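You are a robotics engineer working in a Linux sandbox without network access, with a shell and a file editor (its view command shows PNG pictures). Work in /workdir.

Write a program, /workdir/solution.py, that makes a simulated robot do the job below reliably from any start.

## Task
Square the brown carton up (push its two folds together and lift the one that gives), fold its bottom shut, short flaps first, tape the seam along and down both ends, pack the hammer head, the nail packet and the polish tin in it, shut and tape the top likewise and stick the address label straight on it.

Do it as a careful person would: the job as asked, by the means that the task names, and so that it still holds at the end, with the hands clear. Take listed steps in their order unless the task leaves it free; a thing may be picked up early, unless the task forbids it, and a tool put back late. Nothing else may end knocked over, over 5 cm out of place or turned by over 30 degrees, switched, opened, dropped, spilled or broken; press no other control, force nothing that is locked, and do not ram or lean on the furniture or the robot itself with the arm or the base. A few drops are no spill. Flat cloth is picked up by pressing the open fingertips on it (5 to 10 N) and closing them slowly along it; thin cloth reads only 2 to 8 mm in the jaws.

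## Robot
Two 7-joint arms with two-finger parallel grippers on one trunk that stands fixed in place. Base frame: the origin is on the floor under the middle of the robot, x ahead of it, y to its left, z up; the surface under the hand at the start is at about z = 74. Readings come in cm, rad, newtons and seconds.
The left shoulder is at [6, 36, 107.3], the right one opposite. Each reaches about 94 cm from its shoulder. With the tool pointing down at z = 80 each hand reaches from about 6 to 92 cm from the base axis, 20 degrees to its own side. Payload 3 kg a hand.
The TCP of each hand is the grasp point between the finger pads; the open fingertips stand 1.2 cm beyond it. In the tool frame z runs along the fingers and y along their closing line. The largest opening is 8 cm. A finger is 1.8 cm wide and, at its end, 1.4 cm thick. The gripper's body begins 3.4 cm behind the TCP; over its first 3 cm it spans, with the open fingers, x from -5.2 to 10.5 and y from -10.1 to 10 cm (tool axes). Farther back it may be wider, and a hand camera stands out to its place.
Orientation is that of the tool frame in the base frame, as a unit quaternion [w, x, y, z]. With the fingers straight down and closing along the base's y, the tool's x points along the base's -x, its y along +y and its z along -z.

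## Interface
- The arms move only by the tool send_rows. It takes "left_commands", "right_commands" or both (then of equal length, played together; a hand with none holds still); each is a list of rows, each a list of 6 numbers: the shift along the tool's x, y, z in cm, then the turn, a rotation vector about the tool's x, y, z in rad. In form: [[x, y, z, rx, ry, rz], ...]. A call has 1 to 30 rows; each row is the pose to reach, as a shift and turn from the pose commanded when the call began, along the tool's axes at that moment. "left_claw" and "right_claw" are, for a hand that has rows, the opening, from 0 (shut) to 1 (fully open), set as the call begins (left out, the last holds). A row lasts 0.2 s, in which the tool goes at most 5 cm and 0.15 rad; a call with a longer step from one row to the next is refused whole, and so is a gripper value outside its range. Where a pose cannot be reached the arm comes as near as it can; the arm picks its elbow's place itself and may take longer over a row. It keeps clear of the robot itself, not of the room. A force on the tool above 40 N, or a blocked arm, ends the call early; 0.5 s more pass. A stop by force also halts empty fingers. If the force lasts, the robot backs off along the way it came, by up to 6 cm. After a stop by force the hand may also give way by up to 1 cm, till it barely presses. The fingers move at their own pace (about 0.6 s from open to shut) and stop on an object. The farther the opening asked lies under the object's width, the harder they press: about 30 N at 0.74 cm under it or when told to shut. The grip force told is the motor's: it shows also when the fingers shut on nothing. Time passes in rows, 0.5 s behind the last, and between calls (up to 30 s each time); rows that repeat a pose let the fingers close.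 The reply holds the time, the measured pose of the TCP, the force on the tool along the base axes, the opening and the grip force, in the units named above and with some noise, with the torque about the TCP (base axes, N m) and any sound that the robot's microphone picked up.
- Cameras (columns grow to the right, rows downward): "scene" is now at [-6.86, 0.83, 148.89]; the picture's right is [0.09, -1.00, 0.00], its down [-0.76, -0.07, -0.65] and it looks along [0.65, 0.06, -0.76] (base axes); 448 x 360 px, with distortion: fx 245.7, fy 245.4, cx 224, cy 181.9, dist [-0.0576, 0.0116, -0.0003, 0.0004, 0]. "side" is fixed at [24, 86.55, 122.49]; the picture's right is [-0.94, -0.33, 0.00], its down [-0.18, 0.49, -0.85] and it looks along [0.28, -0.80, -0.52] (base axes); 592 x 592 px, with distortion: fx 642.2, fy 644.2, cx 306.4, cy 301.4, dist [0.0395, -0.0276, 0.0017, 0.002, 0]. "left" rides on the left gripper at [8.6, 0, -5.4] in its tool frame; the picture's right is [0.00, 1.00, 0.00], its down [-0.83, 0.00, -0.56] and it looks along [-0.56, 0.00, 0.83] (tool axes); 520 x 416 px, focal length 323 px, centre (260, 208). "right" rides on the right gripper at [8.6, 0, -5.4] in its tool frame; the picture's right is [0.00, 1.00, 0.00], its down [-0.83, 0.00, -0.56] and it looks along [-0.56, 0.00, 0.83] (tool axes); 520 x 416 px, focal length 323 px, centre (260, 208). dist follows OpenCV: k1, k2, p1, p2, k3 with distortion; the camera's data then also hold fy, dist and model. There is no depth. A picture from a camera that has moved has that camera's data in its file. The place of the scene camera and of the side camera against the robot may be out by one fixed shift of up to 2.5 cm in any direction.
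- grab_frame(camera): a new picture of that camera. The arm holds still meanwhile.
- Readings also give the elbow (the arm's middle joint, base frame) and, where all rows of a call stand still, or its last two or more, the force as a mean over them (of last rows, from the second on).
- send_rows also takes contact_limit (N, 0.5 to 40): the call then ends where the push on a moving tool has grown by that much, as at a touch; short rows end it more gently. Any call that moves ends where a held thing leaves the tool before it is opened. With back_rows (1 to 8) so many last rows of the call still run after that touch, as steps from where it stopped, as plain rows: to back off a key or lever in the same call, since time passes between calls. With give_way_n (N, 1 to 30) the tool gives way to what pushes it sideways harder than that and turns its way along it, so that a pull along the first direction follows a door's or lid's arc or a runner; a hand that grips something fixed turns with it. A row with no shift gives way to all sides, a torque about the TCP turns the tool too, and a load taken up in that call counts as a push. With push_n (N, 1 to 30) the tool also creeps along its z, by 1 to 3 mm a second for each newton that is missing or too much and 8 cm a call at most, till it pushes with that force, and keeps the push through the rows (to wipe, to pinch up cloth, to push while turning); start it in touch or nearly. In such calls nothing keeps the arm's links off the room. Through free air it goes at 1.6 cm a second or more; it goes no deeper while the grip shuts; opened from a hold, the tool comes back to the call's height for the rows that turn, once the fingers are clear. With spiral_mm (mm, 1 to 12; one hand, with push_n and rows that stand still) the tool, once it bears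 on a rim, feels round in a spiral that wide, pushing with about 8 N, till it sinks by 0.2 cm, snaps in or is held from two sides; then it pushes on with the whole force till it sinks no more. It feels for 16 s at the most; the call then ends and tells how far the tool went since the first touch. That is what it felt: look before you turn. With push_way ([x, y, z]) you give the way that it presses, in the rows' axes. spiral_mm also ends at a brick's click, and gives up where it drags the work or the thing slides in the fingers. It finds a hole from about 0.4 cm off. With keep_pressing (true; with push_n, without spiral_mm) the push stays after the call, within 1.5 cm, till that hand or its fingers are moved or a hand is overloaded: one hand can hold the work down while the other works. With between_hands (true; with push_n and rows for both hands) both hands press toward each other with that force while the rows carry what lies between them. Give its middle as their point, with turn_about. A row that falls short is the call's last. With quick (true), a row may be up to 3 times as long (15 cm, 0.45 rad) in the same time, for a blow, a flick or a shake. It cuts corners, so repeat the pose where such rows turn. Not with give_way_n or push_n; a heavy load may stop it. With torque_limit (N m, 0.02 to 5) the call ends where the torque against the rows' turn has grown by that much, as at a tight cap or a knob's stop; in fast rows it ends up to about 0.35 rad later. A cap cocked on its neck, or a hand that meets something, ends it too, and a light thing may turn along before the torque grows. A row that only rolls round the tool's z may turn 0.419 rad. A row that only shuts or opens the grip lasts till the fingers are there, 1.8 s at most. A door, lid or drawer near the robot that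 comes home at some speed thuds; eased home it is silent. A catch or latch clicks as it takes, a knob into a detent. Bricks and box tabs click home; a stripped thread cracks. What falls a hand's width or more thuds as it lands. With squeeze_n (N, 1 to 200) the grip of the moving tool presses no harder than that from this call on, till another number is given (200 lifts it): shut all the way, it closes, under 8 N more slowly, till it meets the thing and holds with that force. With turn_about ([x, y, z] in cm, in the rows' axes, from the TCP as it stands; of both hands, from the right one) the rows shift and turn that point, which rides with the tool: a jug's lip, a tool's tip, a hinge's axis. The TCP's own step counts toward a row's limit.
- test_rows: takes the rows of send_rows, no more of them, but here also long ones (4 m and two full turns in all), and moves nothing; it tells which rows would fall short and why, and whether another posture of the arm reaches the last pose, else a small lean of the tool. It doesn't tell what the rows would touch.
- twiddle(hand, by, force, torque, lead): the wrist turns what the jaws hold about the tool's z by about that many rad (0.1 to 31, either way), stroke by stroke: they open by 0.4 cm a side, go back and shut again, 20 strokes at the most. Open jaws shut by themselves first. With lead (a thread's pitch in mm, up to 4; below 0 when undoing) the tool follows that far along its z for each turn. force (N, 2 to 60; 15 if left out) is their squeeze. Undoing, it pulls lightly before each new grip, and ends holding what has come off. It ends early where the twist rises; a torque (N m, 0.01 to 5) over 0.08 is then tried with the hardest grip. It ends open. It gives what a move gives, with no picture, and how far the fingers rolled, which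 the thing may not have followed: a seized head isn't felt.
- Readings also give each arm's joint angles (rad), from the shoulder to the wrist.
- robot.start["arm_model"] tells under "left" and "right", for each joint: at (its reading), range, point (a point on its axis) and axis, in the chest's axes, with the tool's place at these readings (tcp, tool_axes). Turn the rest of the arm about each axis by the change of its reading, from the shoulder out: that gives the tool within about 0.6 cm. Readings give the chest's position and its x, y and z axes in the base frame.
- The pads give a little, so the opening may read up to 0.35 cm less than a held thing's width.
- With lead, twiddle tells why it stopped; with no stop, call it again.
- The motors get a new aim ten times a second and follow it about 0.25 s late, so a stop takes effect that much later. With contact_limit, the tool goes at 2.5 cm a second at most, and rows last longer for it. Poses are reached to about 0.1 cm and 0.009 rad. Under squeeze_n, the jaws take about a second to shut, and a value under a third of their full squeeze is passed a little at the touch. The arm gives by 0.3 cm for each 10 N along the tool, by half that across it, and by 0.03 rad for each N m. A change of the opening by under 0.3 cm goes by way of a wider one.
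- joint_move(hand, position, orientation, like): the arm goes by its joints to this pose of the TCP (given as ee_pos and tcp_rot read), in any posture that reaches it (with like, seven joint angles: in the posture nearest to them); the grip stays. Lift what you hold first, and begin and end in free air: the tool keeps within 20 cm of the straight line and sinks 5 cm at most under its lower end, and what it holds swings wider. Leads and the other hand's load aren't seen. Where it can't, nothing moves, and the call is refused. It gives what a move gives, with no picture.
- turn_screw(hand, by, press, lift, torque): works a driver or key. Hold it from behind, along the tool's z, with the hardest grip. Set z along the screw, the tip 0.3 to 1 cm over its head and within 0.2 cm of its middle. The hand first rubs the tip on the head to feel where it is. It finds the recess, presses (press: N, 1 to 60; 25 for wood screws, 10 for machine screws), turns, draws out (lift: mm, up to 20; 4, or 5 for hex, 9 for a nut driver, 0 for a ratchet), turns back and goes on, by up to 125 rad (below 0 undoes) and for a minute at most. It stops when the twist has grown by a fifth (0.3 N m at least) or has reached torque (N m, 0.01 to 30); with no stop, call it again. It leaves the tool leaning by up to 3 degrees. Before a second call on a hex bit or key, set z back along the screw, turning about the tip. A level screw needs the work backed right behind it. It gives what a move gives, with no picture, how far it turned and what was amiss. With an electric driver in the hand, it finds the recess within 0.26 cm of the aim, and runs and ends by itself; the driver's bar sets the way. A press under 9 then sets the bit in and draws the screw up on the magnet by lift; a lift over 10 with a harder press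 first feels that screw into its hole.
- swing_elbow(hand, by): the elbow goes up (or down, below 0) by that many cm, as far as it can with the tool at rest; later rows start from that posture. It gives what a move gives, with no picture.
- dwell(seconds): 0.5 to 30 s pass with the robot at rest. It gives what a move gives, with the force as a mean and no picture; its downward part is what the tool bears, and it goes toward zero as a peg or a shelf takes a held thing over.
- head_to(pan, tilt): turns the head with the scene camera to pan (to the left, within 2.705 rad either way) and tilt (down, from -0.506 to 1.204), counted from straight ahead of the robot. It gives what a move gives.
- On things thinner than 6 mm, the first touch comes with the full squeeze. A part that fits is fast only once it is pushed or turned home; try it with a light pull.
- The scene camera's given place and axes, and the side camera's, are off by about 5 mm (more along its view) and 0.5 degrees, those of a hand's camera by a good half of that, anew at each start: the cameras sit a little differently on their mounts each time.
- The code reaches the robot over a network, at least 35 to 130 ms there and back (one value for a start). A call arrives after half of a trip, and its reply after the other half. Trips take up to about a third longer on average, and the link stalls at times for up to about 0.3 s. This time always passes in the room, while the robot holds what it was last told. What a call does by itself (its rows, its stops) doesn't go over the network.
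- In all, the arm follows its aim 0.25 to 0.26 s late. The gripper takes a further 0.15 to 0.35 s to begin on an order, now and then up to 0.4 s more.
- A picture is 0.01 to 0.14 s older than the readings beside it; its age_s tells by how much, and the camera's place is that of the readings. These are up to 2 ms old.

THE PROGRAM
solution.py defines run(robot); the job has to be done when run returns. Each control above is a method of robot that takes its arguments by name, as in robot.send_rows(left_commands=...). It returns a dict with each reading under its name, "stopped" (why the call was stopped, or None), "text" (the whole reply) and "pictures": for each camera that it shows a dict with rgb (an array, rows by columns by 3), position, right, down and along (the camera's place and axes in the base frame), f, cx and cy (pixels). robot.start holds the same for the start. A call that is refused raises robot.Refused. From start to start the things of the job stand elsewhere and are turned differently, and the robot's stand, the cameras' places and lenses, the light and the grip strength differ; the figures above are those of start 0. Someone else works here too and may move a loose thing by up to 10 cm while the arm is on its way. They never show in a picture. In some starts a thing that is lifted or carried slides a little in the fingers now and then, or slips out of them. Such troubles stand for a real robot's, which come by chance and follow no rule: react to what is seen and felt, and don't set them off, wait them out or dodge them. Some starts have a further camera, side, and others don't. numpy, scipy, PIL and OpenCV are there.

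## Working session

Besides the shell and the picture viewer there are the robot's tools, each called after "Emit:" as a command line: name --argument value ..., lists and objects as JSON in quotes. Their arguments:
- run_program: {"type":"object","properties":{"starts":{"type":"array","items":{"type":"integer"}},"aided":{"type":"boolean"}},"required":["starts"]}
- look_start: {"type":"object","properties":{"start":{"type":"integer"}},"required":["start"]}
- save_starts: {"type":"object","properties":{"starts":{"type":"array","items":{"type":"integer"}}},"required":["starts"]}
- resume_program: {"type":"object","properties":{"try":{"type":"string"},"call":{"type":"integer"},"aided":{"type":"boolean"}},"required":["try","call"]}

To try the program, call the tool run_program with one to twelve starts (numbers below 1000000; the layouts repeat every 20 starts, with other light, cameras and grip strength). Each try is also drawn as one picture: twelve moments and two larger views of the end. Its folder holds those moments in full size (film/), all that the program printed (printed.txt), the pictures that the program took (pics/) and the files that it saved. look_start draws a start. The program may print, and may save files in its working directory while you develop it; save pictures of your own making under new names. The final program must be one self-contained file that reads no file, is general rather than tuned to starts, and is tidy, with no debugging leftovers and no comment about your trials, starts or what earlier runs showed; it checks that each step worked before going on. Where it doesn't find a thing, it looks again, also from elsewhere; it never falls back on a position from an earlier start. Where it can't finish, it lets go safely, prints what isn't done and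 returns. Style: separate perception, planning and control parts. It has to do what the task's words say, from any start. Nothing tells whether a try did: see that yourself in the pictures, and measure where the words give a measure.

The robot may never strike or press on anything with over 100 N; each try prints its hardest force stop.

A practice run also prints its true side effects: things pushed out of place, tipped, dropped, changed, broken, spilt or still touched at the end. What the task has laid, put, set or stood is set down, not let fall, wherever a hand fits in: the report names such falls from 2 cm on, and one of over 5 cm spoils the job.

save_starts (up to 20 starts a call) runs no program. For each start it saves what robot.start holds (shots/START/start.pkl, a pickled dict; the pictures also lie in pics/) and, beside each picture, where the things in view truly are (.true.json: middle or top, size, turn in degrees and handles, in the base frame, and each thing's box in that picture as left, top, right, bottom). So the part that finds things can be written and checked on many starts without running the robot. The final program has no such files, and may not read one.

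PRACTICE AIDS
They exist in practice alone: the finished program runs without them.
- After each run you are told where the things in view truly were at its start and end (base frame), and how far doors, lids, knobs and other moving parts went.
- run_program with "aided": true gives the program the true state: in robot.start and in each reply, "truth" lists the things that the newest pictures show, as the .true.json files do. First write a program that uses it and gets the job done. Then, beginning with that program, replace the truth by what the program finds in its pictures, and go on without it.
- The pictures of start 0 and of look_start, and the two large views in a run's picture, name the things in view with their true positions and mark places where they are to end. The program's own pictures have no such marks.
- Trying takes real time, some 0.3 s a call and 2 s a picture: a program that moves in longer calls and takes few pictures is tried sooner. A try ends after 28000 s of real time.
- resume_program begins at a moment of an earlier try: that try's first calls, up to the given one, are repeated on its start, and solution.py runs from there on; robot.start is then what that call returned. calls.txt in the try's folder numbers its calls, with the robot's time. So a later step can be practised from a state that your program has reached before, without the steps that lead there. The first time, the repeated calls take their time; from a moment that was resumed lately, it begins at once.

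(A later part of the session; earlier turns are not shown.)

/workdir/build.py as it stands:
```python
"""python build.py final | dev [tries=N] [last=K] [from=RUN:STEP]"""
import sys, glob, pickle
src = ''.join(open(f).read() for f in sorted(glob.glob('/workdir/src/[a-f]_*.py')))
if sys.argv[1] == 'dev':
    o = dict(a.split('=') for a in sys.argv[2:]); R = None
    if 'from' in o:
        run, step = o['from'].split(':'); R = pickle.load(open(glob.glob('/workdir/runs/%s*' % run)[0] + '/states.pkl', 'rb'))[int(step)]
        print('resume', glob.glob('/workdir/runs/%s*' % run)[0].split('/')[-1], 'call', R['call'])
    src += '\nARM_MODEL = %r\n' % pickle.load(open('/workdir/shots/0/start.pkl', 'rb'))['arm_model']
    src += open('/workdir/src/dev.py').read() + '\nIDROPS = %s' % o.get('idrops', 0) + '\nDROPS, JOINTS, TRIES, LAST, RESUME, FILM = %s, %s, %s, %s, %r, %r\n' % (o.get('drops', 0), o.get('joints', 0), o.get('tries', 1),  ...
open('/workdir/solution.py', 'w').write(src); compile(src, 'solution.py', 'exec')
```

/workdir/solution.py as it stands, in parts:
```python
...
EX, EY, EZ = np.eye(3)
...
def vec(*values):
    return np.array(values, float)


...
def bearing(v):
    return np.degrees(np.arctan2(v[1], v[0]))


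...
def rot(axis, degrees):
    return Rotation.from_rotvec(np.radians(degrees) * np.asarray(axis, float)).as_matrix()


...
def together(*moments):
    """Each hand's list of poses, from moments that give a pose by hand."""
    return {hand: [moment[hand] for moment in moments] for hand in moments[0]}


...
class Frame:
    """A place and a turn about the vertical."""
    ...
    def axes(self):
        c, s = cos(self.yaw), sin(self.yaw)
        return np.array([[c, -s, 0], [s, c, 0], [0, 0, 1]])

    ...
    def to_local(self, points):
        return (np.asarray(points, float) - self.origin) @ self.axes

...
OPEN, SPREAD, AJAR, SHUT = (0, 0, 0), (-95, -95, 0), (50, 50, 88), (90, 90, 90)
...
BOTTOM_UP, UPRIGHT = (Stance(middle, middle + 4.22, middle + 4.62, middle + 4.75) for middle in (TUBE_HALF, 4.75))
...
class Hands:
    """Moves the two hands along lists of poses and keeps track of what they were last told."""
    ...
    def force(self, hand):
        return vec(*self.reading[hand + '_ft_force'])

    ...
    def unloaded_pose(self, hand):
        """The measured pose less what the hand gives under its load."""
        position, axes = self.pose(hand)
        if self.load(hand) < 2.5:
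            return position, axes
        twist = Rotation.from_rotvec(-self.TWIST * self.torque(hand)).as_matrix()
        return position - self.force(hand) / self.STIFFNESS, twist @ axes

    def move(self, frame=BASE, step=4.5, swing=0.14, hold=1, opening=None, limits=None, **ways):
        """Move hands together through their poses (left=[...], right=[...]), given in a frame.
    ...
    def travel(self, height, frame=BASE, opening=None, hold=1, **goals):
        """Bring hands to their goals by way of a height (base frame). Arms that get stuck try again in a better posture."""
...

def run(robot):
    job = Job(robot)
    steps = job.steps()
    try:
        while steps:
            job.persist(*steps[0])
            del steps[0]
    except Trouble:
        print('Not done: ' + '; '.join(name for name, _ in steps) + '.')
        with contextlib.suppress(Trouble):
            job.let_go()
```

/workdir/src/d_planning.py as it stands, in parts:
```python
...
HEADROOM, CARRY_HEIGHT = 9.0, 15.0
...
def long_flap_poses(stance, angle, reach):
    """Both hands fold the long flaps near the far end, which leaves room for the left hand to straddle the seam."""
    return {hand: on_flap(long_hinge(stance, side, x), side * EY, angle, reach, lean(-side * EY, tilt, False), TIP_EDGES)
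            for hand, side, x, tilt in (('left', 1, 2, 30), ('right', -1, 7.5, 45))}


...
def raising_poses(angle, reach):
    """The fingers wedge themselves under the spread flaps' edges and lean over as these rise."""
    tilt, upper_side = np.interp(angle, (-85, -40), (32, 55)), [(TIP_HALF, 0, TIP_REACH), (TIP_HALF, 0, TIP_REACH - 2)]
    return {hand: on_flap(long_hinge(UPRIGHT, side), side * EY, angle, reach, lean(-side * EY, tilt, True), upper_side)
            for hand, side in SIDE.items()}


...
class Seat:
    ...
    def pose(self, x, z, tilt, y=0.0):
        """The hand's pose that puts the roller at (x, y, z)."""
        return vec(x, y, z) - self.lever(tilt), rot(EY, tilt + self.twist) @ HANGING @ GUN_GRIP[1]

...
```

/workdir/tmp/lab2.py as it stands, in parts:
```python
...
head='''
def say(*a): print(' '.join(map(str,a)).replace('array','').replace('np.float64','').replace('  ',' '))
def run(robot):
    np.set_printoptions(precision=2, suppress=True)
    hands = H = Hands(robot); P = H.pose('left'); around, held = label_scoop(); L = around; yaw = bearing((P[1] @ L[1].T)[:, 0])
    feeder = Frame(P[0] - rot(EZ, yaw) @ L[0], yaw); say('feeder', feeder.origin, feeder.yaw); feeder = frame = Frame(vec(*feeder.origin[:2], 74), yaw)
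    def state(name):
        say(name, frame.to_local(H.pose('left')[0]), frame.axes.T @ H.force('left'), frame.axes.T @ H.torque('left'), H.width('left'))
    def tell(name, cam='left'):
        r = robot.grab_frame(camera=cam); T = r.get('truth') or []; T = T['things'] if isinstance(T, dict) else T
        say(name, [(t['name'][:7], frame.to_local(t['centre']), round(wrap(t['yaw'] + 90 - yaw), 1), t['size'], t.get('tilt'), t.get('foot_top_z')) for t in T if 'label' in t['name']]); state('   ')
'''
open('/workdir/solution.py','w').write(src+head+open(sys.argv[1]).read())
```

```bash
cd /workdir && sed -n 140,152p src/d_planning.py; sed -n 164,179p src/d_planning.py; sed -n 187,200p src/d_planning.py; sed -n 51,66p src/d_planning.py; sed -n '/^def fit_carton/,/^def find_carton/p' src/c_perception.py; cat > tmp/lab3.py <<'E'
import sys
src=open(sys.argv[2] if len(sys.argv)>2 else '/workdir/bak/solution_093.py').read().split('def run(robot):')[0]
head='''
def say(*a): print(' '.join(map(str,a)).replace('array','').replace('np.float64','').replace('  ',' '))
def run(robot):
    np.set_printoptions(precision=2, suppress=True)
    hands = H = Hands(robot); P = H.unloaded_pose('right'); L = long_flap_poses(UPRIGHT, 93, 4)['right']; yaw = bearing((P[1] @ L[1].T)[:, 0])
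    frame = Frame(vec(*(P[0] - rot(EZ, yaw) @ L[0])[:2], 74), yaw); say('frame', frame.origin, yaw)
    def state(name):
        say(name, frame.to_local(H.pose('left')[0]), frame.axes.T @ H.force('left'), frame.axes.T @ H.force('right'))
    def tell(name, cam='left'):
        r = robot.grab_frame(camera=cam); T = r.get('truth') or []; T = T['things'] if isinstance(T, dict) else T
        say(name, [(t['name'][13:], frame.to_local(t.get('centre', t.get('top'))), t.get('yaw'), {k: v for k, v in t.items() if 'turn' in k or 'angle' in k or 'joint' in k}) for t in T if 'back top' in t['name'] or 'inside' in t['name']]); state('   ')
'''
open('/workdir/solution.py','w').write(src+head+open(sys.argv[1]).read())
E
cat > tmp/l5.txt <<'E'
    raising = lambda *k: {'left': raising_poses(*k)['left']}
    tell('start')
    hands.travel(74 + 9.5 + 4.5 + HEADROOM, frame, 4, **raising(SPREAD[0], 8)); tell('beside')
    for angle in np.linspace(SPREAD[0], 8, 9):
        hands.move(frame, step=1.0, hold=1, **together(raising(angle, np.interp(angle, (-75, -40), (6.4, 5.5))))); tell(angle)
        if angle > -50: break
E
python tmp/lab3.py tmp/l5.txt; grep -n "^HEADROOM\|^FLAP\|FLAP =\|FLAP,.*=" src/*.py | head -3
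```

```text
# ---- folding flaps; reach is the contact's distance from the hinge

def on_flap(hinge, outward, angle, reach, axes, corners, face=1):
    """Pose in which the foremost of some fingertip corners (tool frame) touches a flap's outer (1) or inner (-1) face."""
    along, normal = flap_axes(outward, angle)
    corners = np.asarray(corners, float) @ axes.T
    depth = (CARD if face > 0 else 0) - face * (face * corners @ normal).min()
    return hinge + along * (reach - corners.mean(axis=0) @ along) + normal * depth, axes


TIP_EDGES = ((TIP_HALF, 0, TIP_REACH), (-TIP_HALF, 0, TIP_REACH))


def long_hinge(stance, side, x=0.0):
    return vec(x, side * WIDTH / 2, stance.long_hinge)


def long_flap_poses(stance, angle, reach):
    """Both hands fold the long flaps near the far end, which leaves room for the left hand to straddle the seam."""
    return {hand: on_flap(long_hinge(stance, side, x), side * EY, angle, reach, lean(-side * EY, tilt, False), TIP_EDGES)
            for hand, side, x, tilt in (('left', 1, 2, 30), ('right', -1, 7.5, 45))}


def splaying_poses(angle, reach):
    tilt = np.interp(angle, (-120, -30), (10, 25))
    return {hand: on_flap(long_hinge(UPRIGHT, side), side * EY, angle, reach, lean(-side * EY, tilt, False), TIP_EDGES, -1)
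            for hand, side in SIDE.items()}


def holding_pose(height):
    """The open left hand reaches over its spread flap, with a finger on each short top flap."""
    return tip_at((0, 3.6, UPRIGHT.short_hinge + height), lean(-EY, 18, False), TIP_HALF)


FOLDING_DRIFT = (0, 0.6, 0), -3.5    # folding the long flaps takes the empty carton back from this shift and turn
STRADDLE_OPENING = 6.4


def straddling_pose(stance, angle, reach):
    """The left hand folds its flap with the outer finger, so that the other finger comes down across the seam."""
    return on_flap(long_hinge(stance, 1, -7), EY, angle, reach, lean(EX, 6, False), [(TIP_HALF, STRADDLE_OPENING / 2, TIP_REACH)])


def travel_way(hand, start, goal, height):
    """Poses (base frame) up to a height, across with the wrist turning within its range, and down to the goal."""
    ends = [vec(*pose[0][:2], max(pose[0][2], height)) for pose in (start, goal)]
    tilts = [tilt_and_yaw(pose[1])[0] for pose in (start, goal)]
    yaws = [easiest_yaw(hand, pose) + wrist_turn(hand, pose) for pose in (start, goal)]

    def blend(pair, share):
        return pair[0] + (pair[1] - pair[0]) * share

    return [(blend(ends, t), rot(blend(tilts, t), 1.0) @ upright(blend(yaws, t))) for t in (0, 1 / 3, 2 / 3, 1)] + [goal]


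# ---- squaring up

OPENING = np.array([
    # wall angle, tilt of the lower wall, its shift, left lean, right lean, how far the fold lies up the right fingers, squeeze
def fit_carton(views, guess, known):
    """The opened carton near a guess, and how well it fits. Its colour tells roughly where it is, and its edges exactly."""
    search, loose = Search(views, 'card', known), () if guess.bends == SHUT else guess.bends

    def carton(parameters):
        return replace(guess, frame=level_frame(parameters, guess.frame.origin[2]), bends=tuple(parameters[3:]) or guess.bends)

    def sharpened(parameters):
        def merit(p):
            return edges.score(carton(p).bulk) - 0.0015 * np.abs(p[3:] - loose).sum()

        for blur in (5, 2.5, 1):
            edges = Edges(views, carton(parameters).bulk, known, blur)
            parameters = climb(merit, parameters, blur * np.r_[0.15, 0.15, 0.7, [3] * len(loose)])
        return merit(parameters), carton(parameters)

    place = vec(*guess.frame.origin[:2], guess.frame.yaw)
    rough = np.r_[search.fit(lambda p: carton(p).bulk, place, (3, 3, 8)), loose]
    starts = np.r_[place, loose], rough, search.fit(lambda p: carton(p).bulk, rough, (0.7, 0.7, 3) + (15,) * len(loose))
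    merit, found = max(map(sharpened, starts), key=lambda fit: fit[0])
    return merit + 0.15 * search.contrast(found.bulk), found


def has_lid(views, carton):
    """Whether the top of a standing carton is bright all over, with no sight of the shade inside."""
    top = carton.frame.to_base(box(range(-7, 8), range(-4, 5), (carton.stance.top,))[None])
    return all(np.percentile(view.sample(view.tint[..., 2], top), 10) > -0.4 for view in views[:2])


def find_carton(views, guesses, known):
src/b_models.py:148:LENGTH, WIDTH, FLAP, CARD = 20.0, 14.0, 7.0, 0.35
src/d_planning.py:8:HEADROOM, CARRY_HEIGHT = 9.0, 15.0
```

Emit:
resume_program --try "094_start287" --call 281 --aided true

```text
start 287: the program ran to its end; ended at 782 s after 13 calls; force stops 0; side effects: order carton front top is still touched; picture: runs/095_start287/film.png
truly, at the start (base frame, cm): brown carton middle [44.4, 1.1, 74.2], turned -115.0 degrees; hammer head middle [45.6, 39.5, 75.5], turned 4.0 degrees; brown carton inside top [40.8, 2.8, 81.3], turned -115.0 degrees; nail packet middle [41.5, 25.5, 75.4], turned -142.0 degrees; polish tin middle [39.0, -41.7, 75.6], turned 47.0 degrees; address label middle [57.1, 26.5, 81.5], turned -110.0 degrees; label feeder middle [60.7, 25.2, 77.7], turned -110.0 degrees; red tape gun middle [52.4, -26.6, 76.9], turned 10.0 degrees; brown carton back top flap middle [45.8, -15.0, 75.1], turned to 0.0 degrees (shut 90.0, open 0.0); brown carton front top flap middle [51.8, -2.4, 74.2], turned to 0.0 degrees (shut 90.0, open 0.0); brown carton left top flap middle [52.7, 0.5, 74.8], turned to 0.0 degrees (shut 90.0, open 0.0); brown carton back wall middle [38.5, -11.6, 75.1], turned to 178.0 degrees (shut 90.0, open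 0.0); brown carton left bottom flap middle [38.7, 7.1, 74.8], turned to 0.0 degrees (shut 90.0, open 0.0); brown carton left wall middle [45.7, 3.8, 74.8], turned to 2.0 degrees (shut 90.0, open 0.0); brown carton front bottom flap middle [37.0, 4.6, 74.2], turned to 0.0 degrees (shut 90.0, open 0.0); brown carton back bottom flap middle [31.1, -8.1, 75.1], turned to 0.0 degrees (shut 90.0, open 0.0)
truly, at the end (base frame, cm): brown carton middle [53.3, -5.9, 78.7], turned 179.0 degrees; hammer head middle [56.5, 3.7, 76.2], turned 179.0 degrees; brown carton inside top [53.4, 1.2, 74.8], turned 179.0 degrees; nail packet middle [56.6, -0.6, 76.1], turned -1.0 degrees; polish tin middle [49.6, 0.9, 76.3], turned -165.0 degrees; address label middle [57.1, 26.5, 81.5], turned -110.0 degrees; brown carton back top flap middle [52.9, 12.0, 83.1], turned to -93.5 degrees (shut 90.0, open 0.0); brown carton left top flap middle [59.7, 1.0, 82.9], turned to 90.0 degrees (shut 90.0, open 0.0); brown carton front top flap middle [53.3, -2.4, 83.3], turned to 90.3 degrees (shut 90.0, open 0.0); brown carton left wall middle [63.2, 1.1, 78.7], turned to 87.3 degrees (shut 90.0, open 0.0); brown carton back wall middle [52.9, 8.4, 78.7], turned to 92.7 degrees (shut 90.0, open 0.0); brown carton left bottom flap middle [59.7, 1.0, 74.5], turned to 89.7 degrees (shut 90.0, open 0.0); brown carton front bottom flap middle [53.3, -2.4, 74.2], turned to 90.0 degrees (shut 90.0, open 0.0); brown carton right top flap middle [46.4, 1.5, 82.9], turned to 90.0 degrees (shut 90.0, open 0.0); brown carton back bottom flap middle [52.8, 4.9, 74.2], turned to 90.0 degrees (shut 90.0, open 0.0); brown carton right wall middle [42.9, 1.4, 78.7], turned to 87.3 degrees (shut 90.0, open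 0.0)
truly, parts that move: brown carton back top flap turns from 90 (shut) to 0 (open) degrees: 0 at the start, -154.6 to 1.5 on the way, -93.5 at the end; brown carton front top flap turns from 90 (shut) to 0 (open) degrees: 0 at the start, -156.6 to 90.5 on the way, 90.3 at the end; brown carton left top flap turns from 90 (shut) to 0 (open) degrees: 0 at the start, 0 to 136 on the way, 90 at the end; brown carton back wall turns from 90 (shut) to 0 (open) degrees: 178 at the start, 45 to 178 on the way, 92.7 at the end; brown carton left bottom flap turns from 90 (shut) to 0 (open) degrees: 0 at the start, 0 to 154.5 on the way, 89.7 at the end; brown carton left wall turns from 90 (shut) to 0 (open) degrees: 2 at the start, 2 to 135 on the way, 87.3 at the end; brown carton front bottom flap turns from 90 (shut) to 0 (open) degrees: 0 at the start, 0 to 90.4 on the way, 90 at the end; brown carton back bottom flap turns from 90 (shut) to 0 (open) degrees: 0 at the start, -0.4 to 90.5 on the way, 90 at the end
frame [53.02 0.82 74. ] 0.42902720295916874
start [('inside', ([0.38, 0.48, 0.8 ]), 179.0, {}), ('back top flap', ([-0.04, 11.18, 9.1 ]), None, {})]
  [-0.25 12.27 19.96] [ 0.2 0.6 -0.2] [-0.58 2.5 14. ]
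beside [('inside', ([0.38, 0.48, 0.8 ]), 179.0, {}), ('back top flap', ([-0.04, 10.78, 7.7 ]), None, {})]
  [ 0.42 15.4  6.88] [0.21 1.3 0.6 ] [-0.58 2.7 10.8 ]
-95.0 [('inside', ([0.38, 0.48, 0.8 ]), 179.0, {}), ('back top flap', ([-0.04, 10.68, 7.5 ]), None, {})]
  [ 0.14 14.02 7.23] [ 1.21 0.89 -0.3 ] [-0.88 2.21 13.7 ]
-82.125 [('inside', ([0.38, 0.38, 0.8 ]), 179.0, {}), ('back top flap', ([-0.04, 10.98, 8.2 ]), None, {})]
  [ 0.11 14.39 8.87] [ 0.9 -0.01 1.7 ] [-0.58 2.4 12.6 ]
-69.25 [('inside', ([0.38, 0.38, 0.8 ]), 179.0, {}), ('back top flap', ([-0.04, 11.18, 8.9 ]), None, {})]
  [ 0.15 13.96 10.31] [-0.1 -0.1 0.4] [ 0.22 2.7 10.4 ]
-56.375 [('inside', ([0.38, 0.38, 0.8 ]), 179.0, {}), ('back top flap', ([-0.04, 11.18, 9.1 ]), None, {})]
  [ 0.04 12.9 11.76] [-0.3 0.1 1.1] [-1.78 2.61 13.2 ]
-43.5 [('inside', ([0.38, 0.38, 0.8 ]), 179.0, {}), ('back top flap', ([-0.04, 11.18, 9.1 ]), None, {})]
  [-0.01 11.91 12.46] [0.81 0.69 0.3 ] [ 0.51 1.9 10.8 ]
```

```bash
cd /workdir && ls runs/*/log.txt | wc -l; f=$(ls runs/07[0-6]*/log.txt | tail -1); for f in $(ls runs/*/log.txt); do grep -l "tape the top" $f; done | tail -3; f=$(for f in $(ls runs/*/log.txt); do grep -l "tape the top" $f; done | tail -1); grep -A32 "tape the top" $f | head -36 | cut -c1-210
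```

```text
146
runs/074_start153/log.txt
runs/074_start155/log.txt
runs/074_start159/log.txt
== 13 shut and tape the top site (47.0,8.0,7.5)
262 s13 send   L[-0.  3.1 13.4] F[0.1 0.8 0.1] T0.01 w7.99  
263 s13 send   L[0. 3.1 9.8] F[0.6 -0.3 2.1] T0.02 w8.00  
264 s13 send   L[0. 3.1 9.8] F[-1.4 1.  2.5] T0.07 w7.99 R[-0. -15.8 11.2] F[0.3 0.2 0.3] T0.07 w4.00  
265 s13 send   L[0. 3.1 9.8] F[-1.2 -1.3 1.9] T0.05 w7.99 R[ 0.1 -15.8  7.1] F[0.2 -0.6 0. ] T0.08 w4.00  
266 s13 send   R[-0. -8.1 14.3] F[-0.2 -0.9 -0.8] T0.04 w4.00  
267 s13 dwel   L[0. 3.2 9.8] F[-0.3 0.8 1.6] T0.01 w7.99 R[-0. -8.1 14.3] F[0.4 -1.1 0.5] T0.05 w4.00  
268 s13 send   R[-0. -14.  14.5] F[0.4 0.6 0.4] T0.02 w4.00  
269 s13 send   R[ 7.5 -14.8 15.9] F[0.7 -0.5 -1. ] T0.03 w1.00  
270 s13 send   R[ 7.5 -12.5 13.4] F[0.1 1.1 -0.2] T0.03 w1.00  
      near: hands 2.7 fixed 6.3
271 s13 send c  R[7.5 -3.5 12.4] F[0.1 0.3 3.9] T0.06 w1.00  
272 s13 send   R[7.5 -3.6 11.3] F[0.3 1.5 5.6] T0.08 w1.00  
273 s13 dwel   L[0. 3.2 9.8] F[-0.1 -0.4 2.7] T0.02 w7.96 R[7.5 -3.6 11.2] F[0.6 3.1 4.5] T0.06 w1.00  
274 s13 send p  R[7.5 -3.6 10.9] F[-3.6 0.1 13.2] T0.10 w1.00  
275 s13 send   L[-0. 12.2 19.7] F[-0.2 0.6 -0.9] T0.03 w8.00 R[7.5 -3.6 10.9] F[-2.8 1.5 13.6] T0.06 w1.00  
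      near: hands 9.3 fixed 1.1
276 s13 send   L[0. 15.7 7. ] F[-0.7 1.2 0. ] T0.04 w3.98 R[7.5 -3.6 10.9] F[-2.5 1. 12.4] T0.10 w1.00  
      near: hands 7.6 fixed 1.2
277 s13 send   L[-0.  8.2 14.4] F[1.2 2.5 -0.4] T0.03 w3.98 R[7.6 -3.8 10.9] F[0.6 -0.3 12.2] T0.06 w1.00  
278 s13 dwel   L[-0.  8.2 14.4] F[1.3 0.9 0.1] T0.07 w3.98 R[7.6 -3.8 10.9] F[1.2 -0.3 12.4] T0.02 w1.00  
279 s13 send   L[-0. 14.1 14.5] F[0.1 -0.1 0.2] T0.02 w3.98 R[7.6 -3.8 10.9] F[0.6 0.4 12.3] T0.02 w1.00  
280 s13 send   L[1.9 14.5 16.4] F[0.2 -0.6 0.1] T0.01 w0.99 R[7.6 -3.8 10.9] F[1.5 -0. 11.7] T0.04 w0.99  
281 s13 send   L[2. 12.2 13.7] F[-0.5 -0.3 -0.4] T0.06 w0.99 R[7.6 -3.8 10.9] F[0.4 -0.5 12.8] T0.09 w0.99  
282 s13 send c  L[2.  3.2 12.3] F[-0.1 -1.3 3.9] T0.04 w0.99 R[7.6 -3.8 10.9] F[0.6 -0.5 11.9] T0.08 w0.99  
283 s13 send   L[2.  3.4 11.3] F[0.2 -2.9 5.2] T0.07 w0.99 R[7.6 -3.8 10.9] F[0.  0.9 12.3] T0.04 w0.99  
284 s13 dwel   L[2.  3.4 11.3] F[0.1 -2.6 5.6] T0.04 w0.99 R[7.6 -3.8 10.9] F[0.2 -0.1 12.2] T0.06 w1.00  
285 s13 send   L[2. 10.1 18.1] F[0.7 0.2 0. ] T0.05 w0.99 R[7.6 -3.8 10.9] F[0.2 -0.7 12.2] T0.04 w1.00  
286 s13 send   L[-7.  5.6 18.5] F[-0.3 -0.4 0.8] T0.04 w6.42 R[7.6 -3.8 10.9] F[-0.6 0.1 12.2] T0.05 w1.00  
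      near: hands 1.8 fixed 9.7
287 s13 send   L[-7.  0. 11.2] F[0.2 -1.1 4.7] T0.12 w6.42 R[7.6 -3.8 10.9] F[0.4 -0.8 12. ] T0.04 w1.00  
      near: hands 1.9 fixed 9.8
288 s13 send p  L[-7. -0. 10.7] F[-1.6 1.7 17.7] T0.17 w6.38 R[7.6 -3.8 10.9] F[1.4 -0. 12.1] T0.02 w1.00  
```

```bash
cd /workdir && python build.py final && cmp solution.py bak/solution_093.py && echo same; wc -l src/*.py; cat tmp/ed.py
```

```text
same
   158 src/a_geometry.py
   199 src/b_models.py
   404 src/c_perception.py
   575 src/d_planning.py
   122 src/dev.py
   175 src/e_control.py
   799 src/f_job.py
  2432 total
def sub(f,a,b):
    f='/workdir/src/'+{'a':'a_geometry','b':'b_models','c':'c_perception','d':'d_planning','e':'e_control','f':'f_job'}.get(f,f)+'.py'
    s=open(f).read(); assert s.count(a)==1,(f,a[:60],s.count(a)); open(f,'w').write(s.replace(a,b))
def between(f,a,z,b):
    """replace from the start of a up to (not including) z"""
    g='/workdir/src/'+{'a':'a_geometry','b':'b_models','c':'c_perception','d':'d_planning','e':'e_control','f':'f_job'}.get(f,f)+'.py'
    s=open(g).read(); assert s.count(a)==1,(f,a[:60],s.count(a)); i=s.index(a); k=s.index(z,i+len(a)) if z else len(s); open(g,'w').write(s[:i]+b+s[k:])
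```

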